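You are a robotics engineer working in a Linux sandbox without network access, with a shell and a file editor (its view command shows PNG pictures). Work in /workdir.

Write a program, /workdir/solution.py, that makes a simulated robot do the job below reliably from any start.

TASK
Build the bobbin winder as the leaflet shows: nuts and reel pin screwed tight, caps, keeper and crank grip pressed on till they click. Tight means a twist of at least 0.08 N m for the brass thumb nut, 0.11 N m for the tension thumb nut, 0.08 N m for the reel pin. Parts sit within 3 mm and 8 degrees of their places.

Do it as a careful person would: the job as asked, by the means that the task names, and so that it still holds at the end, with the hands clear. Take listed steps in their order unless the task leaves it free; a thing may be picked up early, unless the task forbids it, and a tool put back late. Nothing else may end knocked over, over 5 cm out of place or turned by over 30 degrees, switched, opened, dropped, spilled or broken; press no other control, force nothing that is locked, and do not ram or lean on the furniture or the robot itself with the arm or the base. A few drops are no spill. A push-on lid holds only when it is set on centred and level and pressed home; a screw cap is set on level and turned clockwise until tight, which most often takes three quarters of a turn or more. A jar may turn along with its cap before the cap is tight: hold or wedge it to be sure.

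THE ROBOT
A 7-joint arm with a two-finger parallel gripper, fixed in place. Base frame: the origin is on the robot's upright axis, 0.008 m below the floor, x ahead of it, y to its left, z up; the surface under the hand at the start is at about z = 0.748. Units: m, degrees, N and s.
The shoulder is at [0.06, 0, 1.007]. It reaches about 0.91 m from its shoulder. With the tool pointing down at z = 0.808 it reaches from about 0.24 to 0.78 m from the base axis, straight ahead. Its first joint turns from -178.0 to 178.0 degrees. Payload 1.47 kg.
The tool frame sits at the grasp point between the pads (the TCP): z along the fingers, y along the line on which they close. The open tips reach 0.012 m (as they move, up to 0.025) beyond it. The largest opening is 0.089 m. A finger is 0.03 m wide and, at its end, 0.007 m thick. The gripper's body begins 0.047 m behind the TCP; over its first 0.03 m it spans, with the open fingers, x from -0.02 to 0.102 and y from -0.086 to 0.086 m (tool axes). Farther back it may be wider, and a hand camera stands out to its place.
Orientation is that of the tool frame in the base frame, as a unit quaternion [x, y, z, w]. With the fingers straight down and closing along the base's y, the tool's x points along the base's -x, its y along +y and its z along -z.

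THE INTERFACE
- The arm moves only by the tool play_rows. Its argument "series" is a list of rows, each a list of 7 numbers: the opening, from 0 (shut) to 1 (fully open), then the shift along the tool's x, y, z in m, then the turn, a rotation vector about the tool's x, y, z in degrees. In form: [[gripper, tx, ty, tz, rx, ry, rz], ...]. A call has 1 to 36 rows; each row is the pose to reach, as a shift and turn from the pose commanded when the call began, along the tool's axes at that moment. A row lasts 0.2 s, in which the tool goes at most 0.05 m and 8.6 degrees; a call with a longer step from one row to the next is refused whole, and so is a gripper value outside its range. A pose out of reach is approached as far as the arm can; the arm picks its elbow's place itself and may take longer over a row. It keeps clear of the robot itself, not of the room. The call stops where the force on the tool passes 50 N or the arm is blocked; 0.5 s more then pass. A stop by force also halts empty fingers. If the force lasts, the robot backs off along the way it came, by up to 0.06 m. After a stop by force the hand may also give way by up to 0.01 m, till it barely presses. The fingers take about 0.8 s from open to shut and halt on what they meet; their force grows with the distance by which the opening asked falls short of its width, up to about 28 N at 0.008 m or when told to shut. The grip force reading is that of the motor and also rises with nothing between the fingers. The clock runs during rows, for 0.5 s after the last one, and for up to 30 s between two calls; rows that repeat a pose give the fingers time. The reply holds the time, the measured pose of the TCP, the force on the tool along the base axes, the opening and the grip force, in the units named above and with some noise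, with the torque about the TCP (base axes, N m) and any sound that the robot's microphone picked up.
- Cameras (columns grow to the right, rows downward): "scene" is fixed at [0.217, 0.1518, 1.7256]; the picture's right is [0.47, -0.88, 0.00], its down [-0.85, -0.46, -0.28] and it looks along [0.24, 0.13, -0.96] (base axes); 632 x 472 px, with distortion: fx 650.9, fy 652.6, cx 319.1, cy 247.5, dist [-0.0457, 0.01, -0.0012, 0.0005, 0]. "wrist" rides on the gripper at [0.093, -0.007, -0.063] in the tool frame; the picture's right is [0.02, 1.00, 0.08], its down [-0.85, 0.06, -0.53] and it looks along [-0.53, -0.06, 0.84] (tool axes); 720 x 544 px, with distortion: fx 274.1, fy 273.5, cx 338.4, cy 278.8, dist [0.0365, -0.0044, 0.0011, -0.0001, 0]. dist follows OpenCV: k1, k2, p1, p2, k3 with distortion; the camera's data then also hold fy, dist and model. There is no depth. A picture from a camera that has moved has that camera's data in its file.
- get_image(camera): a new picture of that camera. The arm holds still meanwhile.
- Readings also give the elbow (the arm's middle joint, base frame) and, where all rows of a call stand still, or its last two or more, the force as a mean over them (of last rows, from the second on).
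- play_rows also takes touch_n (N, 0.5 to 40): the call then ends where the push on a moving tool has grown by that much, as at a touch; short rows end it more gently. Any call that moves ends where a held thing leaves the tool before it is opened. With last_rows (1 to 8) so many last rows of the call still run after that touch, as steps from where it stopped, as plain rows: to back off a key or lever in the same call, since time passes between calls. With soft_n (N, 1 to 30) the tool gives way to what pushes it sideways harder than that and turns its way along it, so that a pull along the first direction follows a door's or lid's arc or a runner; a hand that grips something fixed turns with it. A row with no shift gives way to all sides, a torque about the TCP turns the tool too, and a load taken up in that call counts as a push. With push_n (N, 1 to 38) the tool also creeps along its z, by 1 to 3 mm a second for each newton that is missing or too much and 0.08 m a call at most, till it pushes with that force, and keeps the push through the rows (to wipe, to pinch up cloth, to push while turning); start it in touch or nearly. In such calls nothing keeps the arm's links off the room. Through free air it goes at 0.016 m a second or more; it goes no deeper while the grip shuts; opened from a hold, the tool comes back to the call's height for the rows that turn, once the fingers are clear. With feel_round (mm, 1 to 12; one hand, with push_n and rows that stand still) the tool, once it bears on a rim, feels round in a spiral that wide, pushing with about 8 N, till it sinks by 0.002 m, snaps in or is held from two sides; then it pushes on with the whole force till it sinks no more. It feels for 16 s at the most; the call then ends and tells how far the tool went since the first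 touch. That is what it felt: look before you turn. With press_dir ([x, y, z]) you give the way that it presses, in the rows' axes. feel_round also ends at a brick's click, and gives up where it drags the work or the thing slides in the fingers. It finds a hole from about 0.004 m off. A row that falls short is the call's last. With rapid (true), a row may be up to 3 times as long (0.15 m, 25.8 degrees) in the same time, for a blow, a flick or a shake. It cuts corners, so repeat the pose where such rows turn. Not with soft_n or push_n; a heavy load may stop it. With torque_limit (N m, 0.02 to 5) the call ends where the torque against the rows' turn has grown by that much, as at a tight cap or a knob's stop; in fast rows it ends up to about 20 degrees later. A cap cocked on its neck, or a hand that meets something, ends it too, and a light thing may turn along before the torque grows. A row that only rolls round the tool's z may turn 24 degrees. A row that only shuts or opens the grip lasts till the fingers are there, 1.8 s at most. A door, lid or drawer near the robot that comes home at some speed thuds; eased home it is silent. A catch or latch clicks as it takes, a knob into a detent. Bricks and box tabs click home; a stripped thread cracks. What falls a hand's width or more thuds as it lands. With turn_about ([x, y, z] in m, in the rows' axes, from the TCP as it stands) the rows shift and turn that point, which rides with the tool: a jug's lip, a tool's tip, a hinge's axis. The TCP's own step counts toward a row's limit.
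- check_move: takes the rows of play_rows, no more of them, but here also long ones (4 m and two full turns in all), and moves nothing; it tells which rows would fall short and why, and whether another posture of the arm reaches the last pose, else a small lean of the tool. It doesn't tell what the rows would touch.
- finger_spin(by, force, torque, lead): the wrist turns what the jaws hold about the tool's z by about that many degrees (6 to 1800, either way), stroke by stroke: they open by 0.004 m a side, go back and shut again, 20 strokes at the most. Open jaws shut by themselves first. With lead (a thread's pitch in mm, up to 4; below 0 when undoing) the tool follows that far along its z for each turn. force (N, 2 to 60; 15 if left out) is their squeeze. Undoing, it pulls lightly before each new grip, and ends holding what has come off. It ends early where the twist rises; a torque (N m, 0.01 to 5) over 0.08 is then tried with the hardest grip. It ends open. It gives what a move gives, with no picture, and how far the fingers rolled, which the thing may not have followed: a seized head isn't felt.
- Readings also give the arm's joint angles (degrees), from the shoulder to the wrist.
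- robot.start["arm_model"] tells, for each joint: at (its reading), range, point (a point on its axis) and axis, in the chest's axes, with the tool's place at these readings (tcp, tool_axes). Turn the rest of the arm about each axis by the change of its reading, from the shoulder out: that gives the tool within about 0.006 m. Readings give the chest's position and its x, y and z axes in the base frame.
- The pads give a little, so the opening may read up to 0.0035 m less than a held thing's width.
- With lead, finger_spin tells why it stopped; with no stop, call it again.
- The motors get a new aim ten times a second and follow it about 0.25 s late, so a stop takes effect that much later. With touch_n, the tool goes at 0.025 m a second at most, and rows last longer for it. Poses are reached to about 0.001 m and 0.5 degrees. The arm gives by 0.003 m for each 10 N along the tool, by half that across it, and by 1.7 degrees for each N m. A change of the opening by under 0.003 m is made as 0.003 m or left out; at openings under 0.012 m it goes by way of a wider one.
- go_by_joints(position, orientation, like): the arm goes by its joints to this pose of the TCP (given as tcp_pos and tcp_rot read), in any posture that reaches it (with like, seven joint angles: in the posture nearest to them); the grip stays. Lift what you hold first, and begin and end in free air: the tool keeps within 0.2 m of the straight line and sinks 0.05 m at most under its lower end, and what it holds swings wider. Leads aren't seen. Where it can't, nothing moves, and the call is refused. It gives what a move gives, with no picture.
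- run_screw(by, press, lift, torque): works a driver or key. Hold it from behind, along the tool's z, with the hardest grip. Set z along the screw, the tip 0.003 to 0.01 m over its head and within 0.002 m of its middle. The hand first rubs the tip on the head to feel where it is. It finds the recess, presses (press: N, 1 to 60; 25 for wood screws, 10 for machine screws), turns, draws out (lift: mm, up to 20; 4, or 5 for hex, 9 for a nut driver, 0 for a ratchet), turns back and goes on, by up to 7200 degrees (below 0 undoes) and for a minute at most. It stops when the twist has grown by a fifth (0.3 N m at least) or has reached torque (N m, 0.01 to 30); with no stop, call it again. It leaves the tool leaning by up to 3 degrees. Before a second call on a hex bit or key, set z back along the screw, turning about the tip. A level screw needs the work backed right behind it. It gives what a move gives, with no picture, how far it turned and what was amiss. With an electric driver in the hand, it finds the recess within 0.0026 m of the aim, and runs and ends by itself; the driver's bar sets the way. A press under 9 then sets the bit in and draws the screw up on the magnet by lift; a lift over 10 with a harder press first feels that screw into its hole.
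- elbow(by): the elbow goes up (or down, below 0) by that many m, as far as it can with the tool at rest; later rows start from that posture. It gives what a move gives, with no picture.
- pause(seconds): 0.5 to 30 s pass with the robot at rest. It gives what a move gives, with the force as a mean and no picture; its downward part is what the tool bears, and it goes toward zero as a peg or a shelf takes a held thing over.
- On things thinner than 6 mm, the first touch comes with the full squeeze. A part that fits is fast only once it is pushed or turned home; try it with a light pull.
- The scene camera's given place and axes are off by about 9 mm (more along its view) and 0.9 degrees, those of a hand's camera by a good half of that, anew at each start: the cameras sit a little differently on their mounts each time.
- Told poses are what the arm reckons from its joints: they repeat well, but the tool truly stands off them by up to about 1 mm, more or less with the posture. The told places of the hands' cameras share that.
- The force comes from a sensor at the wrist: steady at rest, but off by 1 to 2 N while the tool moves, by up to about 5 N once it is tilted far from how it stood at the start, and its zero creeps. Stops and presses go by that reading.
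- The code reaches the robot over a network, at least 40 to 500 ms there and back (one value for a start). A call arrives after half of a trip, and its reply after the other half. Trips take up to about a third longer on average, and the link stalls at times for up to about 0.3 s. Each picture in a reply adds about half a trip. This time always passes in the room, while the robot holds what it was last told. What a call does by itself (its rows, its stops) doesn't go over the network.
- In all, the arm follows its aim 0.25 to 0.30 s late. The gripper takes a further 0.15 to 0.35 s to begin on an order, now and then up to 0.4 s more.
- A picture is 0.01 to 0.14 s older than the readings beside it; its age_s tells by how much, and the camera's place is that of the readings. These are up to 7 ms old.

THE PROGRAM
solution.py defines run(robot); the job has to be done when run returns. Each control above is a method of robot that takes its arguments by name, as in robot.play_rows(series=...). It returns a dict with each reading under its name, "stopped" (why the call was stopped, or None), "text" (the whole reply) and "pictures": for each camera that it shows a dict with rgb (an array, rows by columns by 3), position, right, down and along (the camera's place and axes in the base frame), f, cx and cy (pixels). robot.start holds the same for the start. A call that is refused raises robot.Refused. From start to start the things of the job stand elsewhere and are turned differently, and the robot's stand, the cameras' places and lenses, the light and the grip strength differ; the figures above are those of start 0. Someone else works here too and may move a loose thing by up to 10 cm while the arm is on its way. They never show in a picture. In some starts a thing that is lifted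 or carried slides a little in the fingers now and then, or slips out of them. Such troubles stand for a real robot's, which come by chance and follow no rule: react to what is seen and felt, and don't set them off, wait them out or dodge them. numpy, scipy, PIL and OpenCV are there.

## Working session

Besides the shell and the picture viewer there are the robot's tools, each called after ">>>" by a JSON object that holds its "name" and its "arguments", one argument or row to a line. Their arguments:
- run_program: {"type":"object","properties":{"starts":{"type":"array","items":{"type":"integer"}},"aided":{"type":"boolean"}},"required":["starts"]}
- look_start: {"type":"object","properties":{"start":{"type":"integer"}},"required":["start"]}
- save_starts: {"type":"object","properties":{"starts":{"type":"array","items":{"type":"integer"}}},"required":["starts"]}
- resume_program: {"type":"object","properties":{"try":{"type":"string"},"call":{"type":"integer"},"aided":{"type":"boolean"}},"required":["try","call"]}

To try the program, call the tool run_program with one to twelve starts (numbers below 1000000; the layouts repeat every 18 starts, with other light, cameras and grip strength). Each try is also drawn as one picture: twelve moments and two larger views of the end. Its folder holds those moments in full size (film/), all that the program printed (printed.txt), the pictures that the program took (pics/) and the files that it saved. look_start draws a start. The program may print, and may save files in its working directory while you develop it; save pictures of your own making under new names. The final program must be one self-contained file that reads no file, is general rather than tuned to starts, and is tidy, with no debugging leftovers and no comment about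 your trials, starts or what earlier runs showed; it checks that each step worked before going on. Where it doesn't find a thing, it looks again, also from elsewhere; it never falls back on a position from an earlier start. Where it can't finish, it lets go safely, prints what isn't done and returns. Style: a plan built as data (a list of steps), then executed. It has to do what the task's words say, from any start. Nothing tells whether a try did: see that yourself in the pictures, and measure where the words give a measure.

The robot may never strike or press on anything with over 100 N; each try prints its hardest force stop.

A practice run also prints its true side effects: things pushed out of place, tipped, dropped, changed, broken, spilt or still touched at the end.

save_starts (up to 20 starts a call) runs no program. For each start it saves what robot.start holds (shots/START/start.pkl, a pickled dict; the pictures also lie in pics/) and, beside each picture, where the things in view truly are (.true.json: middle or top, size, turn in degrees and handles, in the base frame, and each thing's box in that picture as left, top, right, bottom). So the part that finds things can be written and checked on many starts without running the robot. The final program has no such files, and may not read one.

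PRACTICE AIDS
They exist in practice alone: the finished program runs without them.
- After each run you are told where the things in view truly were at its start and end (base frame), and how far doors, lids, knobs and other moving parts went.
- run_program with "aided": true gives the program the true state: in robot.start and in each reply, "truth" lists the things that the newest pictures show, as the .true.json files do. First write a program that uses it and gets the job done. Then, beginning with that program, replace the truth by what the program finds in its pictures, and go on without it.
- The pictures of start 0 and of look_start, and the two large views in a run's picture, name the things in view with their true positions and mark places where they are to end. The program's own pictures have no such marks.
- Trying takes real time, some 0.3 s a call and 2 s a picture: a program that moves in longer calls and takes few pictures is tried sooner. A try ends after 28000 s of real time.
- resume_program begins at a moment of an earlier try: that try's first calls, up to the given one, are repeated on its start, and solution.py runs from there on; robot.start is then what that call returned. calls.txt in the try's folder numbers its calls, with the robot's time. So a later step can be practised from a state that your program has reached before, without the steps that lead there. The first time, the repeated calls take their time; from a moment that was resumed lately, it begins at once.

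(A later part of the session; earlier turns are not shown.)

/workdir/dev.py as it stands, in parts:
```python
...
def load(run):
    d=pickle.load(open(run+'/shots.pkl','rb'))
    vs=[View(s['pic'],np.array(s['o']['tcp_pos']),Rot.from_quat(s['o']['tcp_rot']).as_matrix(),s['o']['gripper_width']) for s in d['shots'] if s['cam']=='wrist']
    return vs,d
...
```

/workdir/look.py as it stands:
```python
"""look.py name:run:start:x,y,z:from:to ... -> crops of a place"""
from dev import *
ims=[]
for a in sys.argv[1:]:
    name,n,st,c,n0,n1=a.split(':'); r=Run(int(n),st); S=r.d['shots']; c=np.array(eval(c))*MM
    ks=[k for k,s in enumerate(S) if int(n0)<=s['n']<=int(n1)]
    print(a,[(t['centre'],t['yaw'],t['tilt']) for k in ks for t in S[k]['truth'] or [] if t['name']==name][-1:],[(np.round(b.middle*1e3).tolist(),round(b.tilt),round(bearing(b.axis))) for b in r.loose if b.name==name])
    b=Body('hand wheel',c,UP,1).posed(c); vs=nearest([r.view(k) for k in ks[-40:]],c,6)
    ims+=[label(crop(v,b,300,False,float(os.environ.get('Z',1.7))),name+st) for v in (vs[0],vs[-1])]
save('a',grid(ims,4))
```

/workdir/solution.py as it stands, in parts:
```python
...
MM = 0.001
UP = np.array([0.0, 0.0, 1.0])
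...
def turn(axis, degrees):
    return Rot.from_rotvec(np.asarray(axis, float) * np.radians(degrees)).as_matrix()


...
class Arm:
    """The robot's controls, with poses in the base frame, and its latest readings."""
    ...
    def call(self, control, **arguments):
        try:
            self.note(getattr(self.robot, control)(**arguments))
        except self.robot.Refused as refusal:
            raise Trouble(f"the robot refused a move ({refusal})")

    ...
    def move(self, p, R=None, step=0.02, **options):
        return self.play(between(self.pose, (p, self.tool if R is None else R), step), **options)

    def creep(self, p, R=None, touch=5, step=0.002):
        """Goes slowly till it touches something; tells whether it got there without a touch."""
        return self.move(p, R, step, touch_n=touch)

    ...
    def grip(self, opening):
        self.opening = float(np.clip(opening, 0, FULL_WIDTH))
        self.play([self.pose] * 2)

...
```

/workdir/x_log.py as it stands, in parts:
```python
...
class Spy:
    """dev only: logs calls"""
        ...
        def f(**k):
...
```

```bash
cd /workdir; cat > x_felt.py <<'E'
import os
def run(robot):
    robot=Spy(robot); st=pickle.load(open('/workdir/shots/3022/start.pkl','rb'))
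    robot.start={**st,**{k:v for k,v in robot.start.items() if k!='pictures'}}; arm=Arm(robot); arm.opening=0
    z0,xy,trials=eval(open('/workdir/v/trials.txt').read()); R=arm.tool; w=arm.width
    at=lambda h: np.r_[xy,z0+h*MM]
    def see(tag):
        robot.get_image(camera='wrist'); T={t['name']:t for t in robot.truth}; f=T.get('felt washer')
        e=f and np.round((np.array(f['centre'])[:2]-xy)*1e3,1)
        print(tag,e,f and (f['tilt'],f['yaw']),flush=True); return f and np.hypot(*e[:2])>4
    for kind,h in trials:
        arm.move(at(4),R,step=0.008)
        if kind=='touch': arm.creep(at(1.3),R); arm.creep(at(-3-h/2),R,touch=h,step=0.5*MM)
        else: arm.move(at(h),R,step=0.5*MM)
        z=(arm.tcp[2]-z0)*1e3; F=arm.force[2]
        if kind!='push':
            arm.grip(w+0.007)
            if kind=='drop': arm.move(at(0),R,step=0.5*MM)
            arm.grip(0)
        arm.move(at(40),R,step=0.008)
        if see('%s %.1f z %.1f F %.1f'%(kind,h,z,F)): break
E
echo "0.8188,(0.5378,0.1034),[('touch',2.5)]*6+[('push',h) for h in (-3,-4,-5,-6,-7,-9,-12)]" > v/trials.txt
cat src/*.py x_log.py x_felt.py > solution.py
```

```text
(no output)
```

>>> {"name": "resume_program", "arguments": {
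  "try": "034_start3040",
  "call": 801,
  "aided": true
}}

```text
start 3040: the program ran to its end; ended at 1845 s after 70 calls; force stops 0; side effects: bw reel is still touched; picture: runs/036_start3040/film.png
truly, at the start (base frame, m): winder base middle [0.476, 0.16, 0.766], turned -52.0 degrees; spacer collar middle [0.272, 0.276, 0.751], turned 58.0 degrees; spacer collar middle [0.253, 0.221, 0.745], turned 81.0 degrees; spacer collar middle [0.268, 0.329, 0.751], turned 60.0 degrees; hand wheel middle [0.432, 0.407, 0.76], turned 94.0 degrees; idler wheel middle [0.5, 0.517, 0.748], turned 147.0 degrees; spindle pulley middle [0.366, 0.106, 0.757], turned 0.0 degrees; bobbin middle [0.337, 0.14, 0.747], turned 103.0 degrees; tension disc middle [0.565, 0.027, 0.755], turned 134.0 degrees; tension disc middle [0.609, -0.019, 0.755], turned -36.0 degrees; tension spring middle [0.585, -0.119, 0.747], turned -81.0 degrees; felt washer middle [0.689, 0.055, 0.756], turned 124.0 degrees; thread reel middle [0.616, 0.193, 0.764], turned 157.0 degrees; brass thumb nut middle [0.402, 0.34, 0.753], turned 93.0 degrees; crank grip middle [0.618, 0.264, 0.748], turned -25.0 degrees; idler cap middle [0.605, 0.071, 0.753], turned 7.0 degrees
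truly, at the end (base frame, m): winder base middle [0.476, 0.159, 0.766], turned -52.0 degrees; hand wheel middle [0.435, 0.212, 0.775], turned -53.0 degrees; idler wheel middle [0.464, 0.174, 0.769], turned 94.0 degrees; bobbin middle [0.481, 0.153, 0.779], turned 134.0 degrees; tension disc middle [0.49, 0.113, 0.764], turned 142.0 degrees; tension disc middle [0.489, 0.113, 0.767], turned -20.0 degrees; tension spring middle [0.49, 0.113, 0.774], turned -145.0 degrees; felt washer middle [0.537, 0.104, 0.774], turned 54.0 degrees; thread reel middle [0.537, 0.104, 0.827], turned 144.0 degrees; brass thumb nut middle [0.435, 0.212, 0.787], turned -60.0 degrees; crank grip middle [0.448, 0.195, 0.784], turned -135.0 degrees; idler cap middle [0.464, 0.174, 0.782], turned 16.0 degrees; tension thumb nut middle [0.49, 0.113, 0.785], turned -75.0 degrees; reel pin middle [0.537, 0.104, 0.792], turned -71.0 degrees; reel cap middle [0.535, 0.3, 0.747], turned 70.0 degrees; winder parts board middle [0.63, 0.043, 0.75], turned -47.0 degrees
touch 2.5 z 0.3 F -1.1 [-0.8  0.6] (0, 53.0)
touch 2.5 z 0.0 F -0.2 [-0.8  0.6] (0, 53.0)
touch 2.5 z 0.2 F -0.2 [-0.8  0.6] (0, 53.0)
touch 2.5 z -0.2 F -0.4 [-0.8  0.6] (0, 53.0)
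touch 2.5 z -0.2 F -0.2 [-0.8  0.6] (0, 52.0)
touch 2.5 z -0.4 F -0.3 [0.2 0.6] (0, 52.0)
push -3.0 z -0.4 F 4.0 [-0.8  0.6] (0, 52.0)
push -4.0 z -0.5 F 6.1 [-0.8  0.6] (0, 52.0)
push -5.0 z -0.4 F 7.5 [-0.8  0.6] (0, 52.0)
push -6.0 z -0.4 F 11.7 [-0.8  1.6] (0, 53.0)
push -7.0 z -0.7 F 11.5 [-0.8  0.6] (0, 54.0)
push -9.0 z -0.7 F 15.6 [-0.8  0.6] (0, 54.0)
push -12.0 z -0.5 F 21.9 [-0.8  0.6] (0, 54.0)
```

```bash
cd /workdir; grep -E "^80[2-5] " runs/034_start3040/log.txt | cut -c1-420; head -c 600 runs/034_start3040/calls.txt; ls runs/034_start3040
```

```text
802 t1733 r2490 play_rows {'series': (29, [0.0, 0.0004, 0.0004, 0.0565, -0.3605, 0.1976, 0.0013]), 'touch_n': 5} [0.5378, 0.1035, 0.8201] h-232 p0 F [0.2, -0.5, -0.6] T [0.07, 0.06, 0.01] w 0.0301 28.1 J16,15,-4 joints allow a turn about the tool's z of: [120.0, -250.0]
803 t1735 r2498 play_rows {'series': (8, [0.0, 0.0, -0.0, 0.0035, 0.0, 0.0, 0.0]), 'touch_n': 2.5} [0.5378, 0.1034, 0.8188] h-232 p0 F [0.6, -0.3, -0.5] T [0.03, 0.07, 0.01] w 0.0301 28.5 J16,16,-4 joints allow a turn about the tool's z of: [120.0, -280.0] stopped in row 7: the force on the tool changed by as much as was asked; the commanded pose now lies on the row's line, as far along as the tool got
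804 t1736 r2501 play_rows {'series': (2, [0.4198, 0.0, 0.0, 0.0, 0.0, 0.0, 0.0])} [0.5378, 0.1034, 0.8188] h-232 p0 F [0.4, -0.4, -0.4] T [0.06, 0.07, 0.01] w 0.0371 0.0 J16,16,-4 mean force: [0.45, -0.44, -0.38] joints allow a turn about the tool's z of: [120.0, -280.0]
805 t1738 r2502 play_rows {'series': (4, [0.4198, -0.0003, 0.0001, -0.0477, 0.0, 0.0, 0.0])} [0.5374, 0.1034, 0.8667] h-232 p0 F [0.4, -0.7, -0.6] T [0.1, 0.06, 0.0] w 0.0371 0.1 J16,10,-4 joints allow a turn about the tool's z of: [110.0, -240.0]
1 6.9 s go_by_joints
2 7.0 s get_image
3 10.1 s go_by_joints
4 10.2 s get_image
5 13.0 s go_by_joints
6 13.2 s get_image
7 15.9 s go_by_joints
8 16.0 s get_image
9 19.2 s go_by_joints
10 19.3 s get_image
11 21.1 s go_by_joints
12 21.2 s get_image
13 23.2 s go_by_joints
14 23.3 s get_image
15 27.3 s play_rows
16 30.4 s play_rows
17 33.7 s play_rows
18 36.8 s play_rows
19 39.4 s play_rows
20 42.4 s play_rows
21 42.5 s get_image
22 45.0 s play_rows
23 45.1 s get_image
24 47.7 s play_rows
25 47.8 s get_image
26 51.6 s play_rows
27 51.9 s get_image
28 55.9 s play_rows
29 56.0 s get_image
30 58.5 s calls.txt
film
film.png
log.txt
pics
printed.txt
shots.pkl
solution.py
```

```bash
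cd /workdir; Z=3 python3 look.py "felt washer:034:3040:537,100,774:786:840" >/dev/null 2>&1; ls -la v/a.png
```

```text
-rw-r--r-- 1 agent agent 252804 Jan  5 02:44 v/a.png
```

View /workdir/v/a.png

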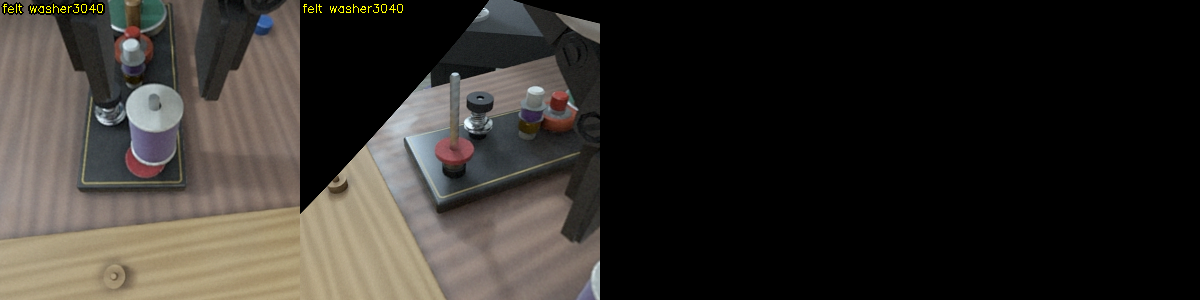

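```bash
cd /workdir; cat > x_felt.py <<'E'
import os
def run(robot):
    robot=Spy(robot); st=pickle.load(open('/workdir/shots/3022/start.pkl','rb'))
    robot.start={**st,**{k:v for k,v in robot.start.items() if k!='pictures'}}; arm=Arm(robot); arm.opening=0
    xy=(0.5378,0.1034); home=arm.pose
    def see(tag):
        robot.get_image(camera='wrist'); T={t['name']:t for t in robot.truth}; f=T.get('felt washer')
        e=f and np.round((np.array(f['centre'])[:2]-xy)*1e3,1)
        print(tag,e,f and (f['tilt'],f['yaw']),flush=True); return f and np.hypot(*e[:2])>4
    for k in range(14):
        arm.call('play_rows',series=[(np.array([0.0, 0.0004, 0.0004, 0.0565, -0.3605, 0.1976, 0.0013])*(i+1)/29).tolist() for i in range(29)],touch_n=5)
        arm.call('play_rows',series=[(np.array([0,0,0,0.0035,0,0,0])*(i+1)/8).tolist() for i in range(8)],touch_n=2.5)
        z=arm.tcp[2]
        arm.grip(0.0371)
        arm.grip(0); arm.move(home[0],turn(UP,-7*(k+1))@home[1])
        if see('%d %.4f'%(k,z)): break
E
cat src/*.py x_log.py x_felt.py > solution.py
```

```text
(no output)
```

>>> {"name": "resume_program", "arguments": {
  "try": "034_start3040",
  "call": 801,
  "aided": true
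}}

```text
start 3040: the program ran to its end; ended at 1880 s after 84 calls; force stops 0; side effects: none; picture: runs/037_start3040/film.png
truly, at the start (base frame, m): winder base middle [0.476, 0.16, 0.766], turned -52.0 degrees; spacer collar middle [0.272, 0.276, 0.751], turned 58.0 degrees; spacer collar middle [0.253, 0.221, 0.745], turned 81.0 degrees; spacer collar middle [0.268, 0.329, 0.751], turned 60.0 degrees; hand wheel middle [0.432, 0.407, 0.76], turned 94.0 degrees; idler wheel middle [0.5, 0.517, 0.748], turned 147.0 degrees; spindle pulley middle [0.366, 0.106, 0.757], turned 0.0 degrees; bobbin middle [0.337, 0.14, 0.747], turned 103.0 degrees; tension disc middle [0.565, 0.027, 0.755], turned 134.0 degrees; tension disc middle [0.609, -0.019, 0.755], turned -36.0 degrees; tension spring middle [0.585, -0.119, 0.747], turned -81.0 degrees; felt washer middle [0.689, 0.055, 0.756], turned 124.0 degrees; thread reel middle [0.616, 0.193, 0.764], turned 157.0 degrees; brass thumb nut middle [0.402, 0.34, 0.753], turned 93.0 degrees; crank grip middle [0.618, 0.264, 0.748], turned -25.0 degrees; idler cap middle [0.605, 0.071, 0.753], turned 7.0 degrees
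truly, at the end (base frame, m): winder base middle [0.475, 0.159, 0.766], turned -52.0 degrees; spacer collar middle [0.481, 0.153, 0.759], turned 21.0 degrees; hand wheel middle [0.435, 0.212, 0.775], turned -53.0 degrees; idler wheel middle [0.464, 0.174, 0.769], turned 94.0 degrees; spindle pulley middle [0.481, 0.153, 0.777], turned 7.0 degrees; bobbin middle [0.481, 0.153, 0.779], turned 134.0 degrees; tension disc middle [0.489, 0.113, 0.767], turned -20.0 degrees; thread reel middle [0.537, 0.104, 0.798], turned 107.0 degrees; brass thumb nut middle [0.435, 0.212, 0.787], turned -60.0 degrees; crank grip middle [0.448, 0.195, 0.784], turned -135.0 degrees; idler cap middle [0.464, 0.174, 0.782], turned 16.0 degrees; bobbin keeper middle [0.481, 0.153, 0.791], turned 147.0 degrees; tension thumb nut middle [0.49, 0.113, 0.785], turned -74.0 degrees; reel pin middle [0.537, 0.104, 0.792], turned -71.0 degrees; reel cap middle [0.535, 0.3, 0.747], turned 70.0 degrees; winder parts board middle [0.63, 0.043, 0.75], turned -47.0 degrees
0 0.8187 [-0.8  0.6] (0, 53.0)
1 0.8187 [-0.8  0.6] (0, 54.0)
2 0.8187 [-0.8  0.6] (0, 54.0)
3 0.8186 [-0.8  0.6] (0, 54.0)
4 0.8186 None None
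5 0.8737 None None
6 0.8524 None None
7 0.8525 None None
8 0.8524 None None
9 0.8525 None None
10 0.8524 None None
11 0.8522 None None
12 0.8524 None None
13 0.8523 None None
```

```bash
cd /workdir; cat src/d_shape.py; sed -n 1,200p src/c_view.py | sed -n 20,131p
```

```text
# ---- The parts' shapes ----

class Shape:
    """A turned part: its section as (radius, height, finish) in mm, from its underside outward, up and over the top."""

    def __init__(self, *section):
        self.corners = np.array([row[:2] for row in section], float)
        self.finishes = [row[2] for row in section[1:]]
        self.sides = np.diff(self.corners, axis=0)
        self.normals = unit(self.sides[:, ::-1] * [1, -1])
        self.radius, self.height = self.corners.max(0)

    @cached_property
    def hull(self):
        """Points all over the surface, about 3 mm apart."""
        rings = np.vstack([corner + np.outer(np.arange(0, 1, 3.5 / max(np.hypot(*side), 3.5)), side)
                           for corner, side in zip(self.corners, self.sides)])
        return np.array([r * level(a) + z * UP for r, z in rings for a in np.linspace(0, 360, int(2 * r) + 3)[1:]])

    def hits(self, starts, directions):
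        """For each ray and each face, the distance at which it meets the face (infinite if it doesn't)."""
        p, v = starts[:, None], directions[:, None]
        outward, upward = self.normals.T
        gap = (self.normals * self.corners[:-1]).sum(1) - upward * p[..., 2]
        slope = upward * v[..., 2]
        a = outward ** 2 * (v[..., :2] ** 2).sum(-1) - slope ** 2
        b = outward ** 2 * (p * v)[..., :2].sum(-1) + gap * slope
        c = outward ** 2 * (p[..., :2] ** 2).sum(-1) - gap ** 2
        root = np.sqrt(np.maximum(b * b - a * c, 0))
        t = np.stack([-b - root, -b + root]) / np.where(np.abs(a) < 1e-12, 1e-12, a)
        r = np.hypot(p[..., 0] + t * v[..., 0], p[..., 1] + t * v[..., 1]) - self.corners[:-1, 0]
        z = p[..., 2] + t * v[..., 2] - self.corners[:-1, 1]
        along = (r * self.sides[:, 0] + z * self.sides[:, 1]) / (self.sides ** 2).sum(1)
        met = (np.abs(r * outward + z * upward) < 1e-3) & (along >= 0) & (along <= 1) & (t > 0.3)
        return np.where(met, t, np.inf).min(0)

    def in_sight(self, points, eye):
        return np.isinf(self.hits(points, unit(eye - points))).all(1)

    def edges(self, eye):
        """Points and directions of the edges seen from an eye in the plane y = 0."""
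        counts = np.clip(4 * self.corners[1:-1, 0], 8, 56).astype(int)
        k = np.repeat(np.arange(1, len(self.corners) - 1), counts)
        angle = np.concatenate([(np.arange(n) + 0.5) * 2 * np.pi / n for n in counts])
        r, z = self.corners[k].T
        toward = np.column_stack([eye[0] * np.cos(angle) - r, eye[2] - z])
        before, after = (self.normals[k - 1] * toward).sum(1) > 0, (self.normals[k] * toward).sum(1) > 0
        finishes = np.array(self.finishes)
        sharp = ((self.normals[k - 1] * self.normals[k]).sum(1) < 0.6) | (finishes[k - 1] != finishes[k])
        drawn = (before != after) | (before & sharp)
        points = [np.column_stack([r * np.cos(angle), r * np.sin(angle), z])[drawn]]
        tangents = [np.column_stack([-np.sin(angle), np.cos(angle), 0 * z])[drawn]]
        for corner, side, (outward, upward) in zip(self.corners, self.sides, self.normals):
            cosine = (corner[0] - upward * (eye[2] - corner[1]) / max(outward, 0.1)) / max(eye[0], 1e-6)
            if outward > 0.9 and abs(cosine) < 1 and side[1] > 2.5:
                n = int(np.clip(side[1] * eye[0] / np.linalg.norm(eye) / 1.3, 1, 24))
                r, z = (corner + side * ((np.arange(n) + 0.5) / n)[:, None]).T
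                for sine in np.sqrt(1 - cosine ** 2) * np.array([-1, 1]):
                    points.append(np.column_stack([r * cosine, r * sine, z]))
                    tangents.append(np.tile(unit([side[0] * cosine, side[0] * sine, side[1]]), (n, 1)))
        points, tangents = np.vstack(points), np.vstack(tangents)
        seen = self.in_sight(points, eye)
        return points[seen], tangents[seen]

    def faces(self, eye):
        """Points spread evenly over what is seen from the eye, and the face that each lies on."""
        middle = np.array([0, 0, self.height / 2])
        toward = unit(eye - middle)
        rise = np.array([-toward[2], 0, toward[0]])
        half = self.radius * abs(toward[2]) + self.height / 2 * toward[0]
        pitch = np.sqrt(half * self.radius) / 6
        a, b = np.meshgrid(np.arange(pitch / 2 - half, half, pitch), np.arange(pitch / 2 - self.radius, self.radius, pitch))
        rays = unit(middle + np.outer(a, rise) + np.outer(b, [0, 1, 0]) - eye)
        distances = self.hits(np.tile(eye, (len(rays), 1)), rays)
        met = np.isfinite(distances).any(1)
        return eye + rays[met] * distances[met].min(1)[:, None], distances[met].argmin(1)


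def ring(bore, radius, height, finish):
    return Shape((bore, 2), (bore, 0, "bore"), (radius, 0, finish), (radius, height, finish), (bore, height, finish),
                 (bore, 2, "bore"))


def cap(bore, radius, height, chamfer, finish):
    return Shape((0, 7), (bore, 7, "bore"), (bore, 0, "bore"), (radius, 0, finish), (radius, height - 1.1 * chamfer, finish),
                 (radius - chamfer, height, finish), (0, height, finish))


def post(radius, height):
    return Shape((0, 0), (radius, 0, "grey"), (radius, height - 1.7, "grey"), (radius - 0.9, height, "grey"),
                 (0, height, "grey"))


SHAPES = {
    "spacer collar": ring(3.15, 7, 7.9, "white"),
    "spindle pulley": Shape((0, 9), (3.1, 9, "bore"), (3.1, 0, "bore"), (8.9, 0, "brass"), (8.9, 11.8, "brass"),
                            (2.75, 11.8, "brass"), (2.75, 30.3, "chrome"), (1.9, 32, "steel"), (0, 32, "steel")),
    "idler wheel": Shape((3.1, 2), (3.1, 0, "bore"), (13, 0, "steel"), (17, 0, "orange"), (18, 1.8, "orange"),
                         (18, 8.1, "orange"), (17, 9.9, "orange"), (13, 9.9, "orange"), (7, 9.9, "steel"),
                         (7, 14, "steel"), (3.1, 14, "steel"), (3.1, 2, "bore")),
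    "hand wheel": Shape((3.1, 2), (3.1, 0, "bore"), (31.9, 0, "chrome"), (31.9, 8.7, "chrome"), (30.7, 10, "steel"),
                        (29.4, 10, "steel"), (9, 10, "green"), (9, 19.6, "chrome"), (3.1, 19.6, "steel"), (3.1, 2, "bore")),
    "idler cap": cap(3, 7, 12, 1.5, "red"),
    "brass thumb nut": ring(3, 8.9, 10.7, "brass"),
    "crank grip": Shape((0, 16), (2.6, 16, "bore"), (2.6, 0, "bore"), (7, 0, "wood"), (7, 16, "wood"),
                        (7, 23.6, "solid wood"), (5.2, 25.7, "solid wood"), (0, 25.7, "solid wood")),
    "bobbin": Shape((3, 2), (3, 0, "bore"), (10.2, 0, "steel"), (10.2, 0.8, "steel"), (8.6, 0.8, "steel"),
                    (8.6, 10.9, "purple"), (10.2, 10.9, "steel"), (10.2, 11.7, "steel"), (3, 11.7, "steel"), (3, 2, "bore")),
    "bobbin keeper": cap(2.8, 6.5, 13, 1.3, "white"),
    "tension disc": Shape((3.2, 1), (3.2, 0, "chrome"), (6, 0, "steel"), (12, 1.4, "steel"), (6, 3, "steel"),
                          (3.2, 3, "steel"), (3.2, 1, "chrome")),
    "tension spring": ring(4.8, 6.3, 11.8, "steel"),
    "tension thumb nut": ring(3.1, 10.95, 11, "black"),
    "reel pin": Shape((0, 0), (2.9, 0, "steel"), (2.9, 6.5, "steel"), (7.9, 6.5, "steel"), (7.9, 16.4, "chrome"),
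                      (3, 16.4, "steel"), (3, 74.7, "chrome"), (2.1, 76.4, "steel"), (0, 76.4, "steel")),
    "felt washer": Shape((3.1, 2), (3.1, 0, "chrome"), (13.9, 0, "red"), (13.9, 3.9, "red"), (3.1, 3.9, "red"),
                         (3.1, 2, "chrome")),
    "thread reel": Shape((3.4, 2), (3.4, 0, "bore"), (16, 0, "white"), (16, 2.5, "white"), (15, 2.5, "white"),
                         (15, 44.4, "purple"), (16, 44.4, "white"), (16, 46.8, "white"), (3.4, 46.8, "white"),
                         (3.4, 2, "bore")),
    "reel cap": cap(3, 10, 12, 1.3, "blue"),
    "pin holder": ring(3.3, 9.3, 7.5, "wood"),
    "wheel post": post(3, 37),
    "idler post": post(3, 30.3),
    "spindle post": post(3, 16.8),
    "tension post": Shape((0, 0), (8, 0, "black"), (8, 7.7, "black"), (2.9, 7.7, "black"), (2.9, 33.6, "steel"),
                          (1.9, 35.5, "steel"), (0, 35.5, "steel")),
    "reel boss": ring(3.1, 9, 7.5, "black"),
    "crank pin": post(2.4, 15.9),
}
# Where each part is held: its radius there, and the heights between which the pads should cover it.
# The reel pin is held by its shaft if it has fallen over.
BANDS = {"spacer collar": (7, 1.8, 7.9), "spindle pulley": (8.9, 2.5, 11.8), "idler wheel": (18, 1.8, 8.1),
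         "hand wheel": (31.9, 1.8, 8.7), "idler cap": (7, 2.5, 10.4), "brass thumb nut": (8.9, 2.2, 10.7),
         "crank grip": (7, 6, 23.6), "bobbin": (10.2, 1.6, 11.7), "bobbin keeper": (6.5, 2.5, 11.5),
         "tension disc": (12, -1.2, 2.5), "tension spring": (6.3, 2, 11.8), "tension thumb nut": (10.95, 2, 11),
         "reel pin": (7.9, 10.2, 16.4), "felt washer": (13.9, -1, 3.9), "thread reel": (16, 20, 46.8),
         "reel cap": (10, 2.5, 10.5), "shaft": (3, 52, 74)}


class Body(namedtuple("Body", "name foot axis scale by_shaft", defaults=[False])):
    """A part at a place: the middle of its underside and the direction of its top."""

    @property
    def band(self):
        return BANDS["shaft" if self.by_shaft else self.name]

    @property
    def shape(self):
        return SHAPES[self.name]

    @property
    def radius(self):
        return self.shape.radius * MM * self.scale

    @property
    def height(self):
        return self.shape.height * MM * self.scale

    @property
    def middle(self):
        return self.foot + self.axis * self.height / 2

    @property
    def tilt(self):
        return np.degrees(np.arccos(np.clip(self.axis[2], -1, 1)))

    def posed(self, middle, axis=None):
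        axis = self.axis if axis is None else unit(axis)
        return self._replace(foot=middle - axis * self.height / 2, axis=axis)

    def flipped(self):
        return self.posed(self.middle, -self.axis)

    def at(self, height):
        """The point on the axis at that nominal height."""
        return self.foot + self.axis * height * MM * self.scale

    def moved(self, p, R):
        return self._replace(foot=p + R @ self.foot, axis=R @ self.axis)

    def within(self, p, R):
        return self._replace(foot=(self.foot - p) @ R, axis=self.axis @ R)

    def hull(self):
        return self.foot + MM * self.scale * self.shape.hull @ self.seen_from(self.foot + [1, 2, 3])[0].T

    def seen_from(self, eye):
        """The part's axes, turned toward the eye, and the eye in them in nominal mm."""
        side = unit(np.cross(self.axis, eye - self.foot + [1e-7, 2e-7, 0]))
        axes = np.column_stack([np.cross(side, self.axis), side, self.axis])
        return axes, (eye - self.foot) @ axes / (MM * self.scale)

    def hides(self, eye, points):
        axes, local_eye = self.seen_from(eye)
        local = np.reshape(points - self.foot, (-1, 3)) @ axes / (MM * self.scale)
        return ~self.shape.in_sight(local, local_eye).reshape(np.shape(points)[:-1])

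    def edges(self, eye):
        axes, local_eye = self.seen_from(eye)
        points, tangents = self.shape.edges(local_eye)
        return self.foot + MM * self.scale * points @ axes.T, tangents @ axes.T

    def faces(self, eye):
        axes, local_eye = self.seen_from(eye)
        points, faces = self.shape.faces(local_eye)
        return self.foot + MM * self.scale * points @ axes.T, faces


def trace_edges(view, body, reach):
    """The body's edge points that are in view, the directions across them, and how far off and how strong the edges are."""
    points, tangents = body.edges(view.eye)
    pixels, normals = view.across(points, tangents)
    shown = view.sees(points, 4)
    points, pixels, normals = points[shown], pixels[shown], normals[shown]
    offsets = np.arange(-reach - 1.5, reach + 1.51, 0.5)
    colours = np.sqrt(view.sample(pixels[:, None] + normals[:, None] * offsets[:, None]) + 10)
    slope = np.linalg.norm(colours[:, 4:] + colours[:, 3:-1] - colours[:, 1:-3] - colours[:, :-4], axis=2) / 3
    offsets = offsets[2:-2]
    crest = slope >= ndimage.maximum_filter1d(slope, 3, axis=1)
    chosen = (slope * crest * np.exp(-(offsets / reach) ** 2)).argmax(1)
    shift, strength = peaks_along(slope * (np.abs(np.arange(len(offsets)) - chosen[:, None]) <= 1), offsets)
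    return points, normals, shift, strength


def fit_body(views, body, shifts, turns=(), reaches=(3, 2, 1.5)):
    """Shifts a body along, and turns it about, the given vectors till its edges lie on those in the pictures.

    A vector's length tells how far off the body may be that way."""
    shifts, turns = np.reshape(shifts, (-1, 3)), np.reshape(turns, (-1, 3))
    total = np.zeros(len(shifts) + len(turns))
    for reach in reaches:
        rows, misses, weights = [np.zeros((0, len(total)))], [[]], [[]]
        for view in views:
            points, normals, miss, strength = trace_edges(view, body, reach)
            moves = np.concatenate([shifts[:, None] + 0 * points, np.cross(turns[:, None], points - body.middle)])
            rows.append(((view.project(points + 0.01 * moves) - view.project(points)) * normals).sum(-1).T / 0.01)
            misses.append(miss)
            weights.append(np.clip(strength / 0.8, 0, 1) ** 2)
        rows, misses, weights = np.vstack(rows), np.concatenate(misses), np.concatenate(weights)
        change = np.zeros(len(total))
        for _ in range(5):
            weighted = rows.T * weights / (1 + ((misses - rows @ change) / (0.35 * reach)) ** 2)
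            change = np.linalg.solve(weighted @ rows + 2 * np.eye(len(total)), weighted @ misses - 2 * total)
        total += change
        body = body.posed(body.middle + change[:len(shifts)] @ shifts,
                          Rot.from_rotvec(change[len(shifts):] @ turns).apply(body.axis))
    return body
        self.told_axes = Rot.from_matrix(np.column_stack([picture[k] for k in ("right", "down", "along")])).as_matrix()
        self.tcp, self.tool, self.width = tcp, tool, width
        self.correct(mount)
        self.clear = self.beside_fingers()
        self.white, self.shade, self.screens = np.full(3, 160.0), 1.0, []

    @cached_property
    def packed_slopes(self):
        return np.round(256 * slopes_of(cv2.GaussianBlur(np.float32(self.rgb), (0, 0), 0.7))).astype(np.int16)

    def slopes(self, points):
        return self.sample(self.project(points), self.packed_slopes) / 256

    def correct(self, mount):
        self.eye = self.told_eye + self.tool @ mount[:3]
        self.axes = self.told_axes @ Rot.from_rotvec(mount[3:6]).as_matrix()

    def project(self, points):
        """Pixels of points; those behind the camera or far to its side land well outside the picture."""
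        local = (np.asarray(points) - self.eye) @ self.axes
        depth = np.maximum(local[..., 2], 1e-6)
        x, y = local[..., 0] / depth, local[..., 1] / depth
        k1, k2, p1, p2, k3 = self.dist
        r2 = x * x + y * y
        sane = r2 < 3.2
        x, y, r2 = np.where(sane, x, 0.0), np.where(sane, y, 0.0), np.where(sane, r2, 0.0)
        gain = 1 + r2 * (k1 + r2 * (k2 + r2 * k3))
        bent = np.stack([x * gain + 2 * p1 * x * y + p2 * (r2 + 2 * x * x),
                         y * gain + p1 * (r2 + 2 * y * y) + 2 * p2 * x * y], -1)
        return np.where(sane[..., None], bent * self.focal + self.centre, -5000.0)

    def inside(self, pixels, border=2):
        rows, columns = self.rgb.shape[:2]
        return (pixels >= border).all(-1) & (pixels[..., 0] < columns - 1 - border) & (pixels[..., 1] < rows - 1 - border)

    def sample(self, pixels, image=None):
        """The values of the picture, or of an image of its size, between the pixels."""
        image = self.rgb if image is None else image
        flat = np.reshape(pixels, (-1, 2)).astype(np.float32)
        count = len(flat)
        grid = np.resize(flat, (count // 512 + 1, 512, 2)) if count else np.zeros((1, 1, 2), np.float32)
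        values = cv2.remap(image, grid, None, cv2.INTER_LINEAR, borderMode=cv2.BORDER_REPLICATE).astype(np.float32)
        return values.reshape((-1,) + image.shape[2:])[:count].reshape(np.shape(pixels)[:-1] + image.shape[2:])

    def beside_fingers(self):
        """A mask of the pixels that the fingers don't hide."""
        mask = np.full(self.rgb.shape[:2], 255, np.uint8)
        lattice = np.array(list(itertools.product(np.linspace(0, 1, 7), repeat=3)))
        for low, high in finger_boxes(self.width):
            pixels = self.project(self.tcp + (low + lattice * (high - low)) @ self.tool.T)
            pixels = pixels[pixels[:, 0] > -4000]
            if len(pixels) > 2:
                cv2.fillConvexPoly(mask, cv2.convexHull(pixels.round().astype(np.int32)), 0)
        return mask

    def shows(self, pixels, border=2):
        return self.inside(pixels, border) & (self.sample(pixels, self.clear) == 255)

    def from_above(self, points):
        """The colours at these points, and which of them are in view."""
        pixels = self.project(points)
        return self.sample(pixels), self.shows(pixels)

    def sees(self, points, border=2):
        """Whether points are in the picture and hidden neither by the fingers nor by a screen."""
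        seen = self.shows(self.project(points), border)
        for screen in self.screens:
            seen &= ~screen.hides(self.eye, points)
        return seen

    def past(self, bodies):
        """This view, with what these bodies hide left out."""
        view = copy.copy(self)
        view.screens = self.screens + bodies
        return view

    def fineness(self, points):
        """Pixels to the mm at these points, or 0 where they are hidden."""
        offset = points - self.eye
        distance = np.linalg.norm(offset, axis=-1)
        return self.sees(points, 20) * self.focal[0] * MM / distance * np.sqrt(np.abs(offset[..., 2]) / distance)

    def across(self, points, tangents):
        """Pixels of points on a line, and the picture's directions across that line."""
        pixels = self.project(points)
        along = unit(self.project(points + 1e-4 * tangents) - pixels)
        return pixels, np.column_stack([along[:, 1], -along[:, 0]])


class Chart:
    """A level grid of points."""

    def __init__(self, middle, heading, half_sizes, cell):
        self.axes, self.cell = turn(UP, heading), cell
        self.corner = middle - self.axes @ np.r_[half_sizes, 0.0]
        self.shape = tuple(int(2 * half / cell) + 1 for half in half_sizes)
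        self.points = self.point(np.moveaxis(np.indices(self.shape), 0, -1))

    def point(self, index):
        return self.corner + self.cell * np.asarray(index, float) @ self.axes[:, :2].T

    def index(self, point):
        return (point - self.corner) @ self.axes[:, :2] / self.cell


def peaks_along(strength, offsets):
    """For each row, the offset of its highest value, between the samples, and that value (0 at a row's end)."""
    rows, best = np.arange(len(strength)), strength.argmax(1)
    k = np.clip(best, 1, len(offsets) - 2)
    before, at, after = strength[rows, k - 1], strength[rows, k], strength[rows, k + 1]
    between = np.clip(0.5 * (before - after) / np.minimum(before - 2 * at + after, -1e-9), -1, 1)
    return offsets[k] + between * (offsets[1] - offsets[0]), np.where(k == best, at, 0.0)
```

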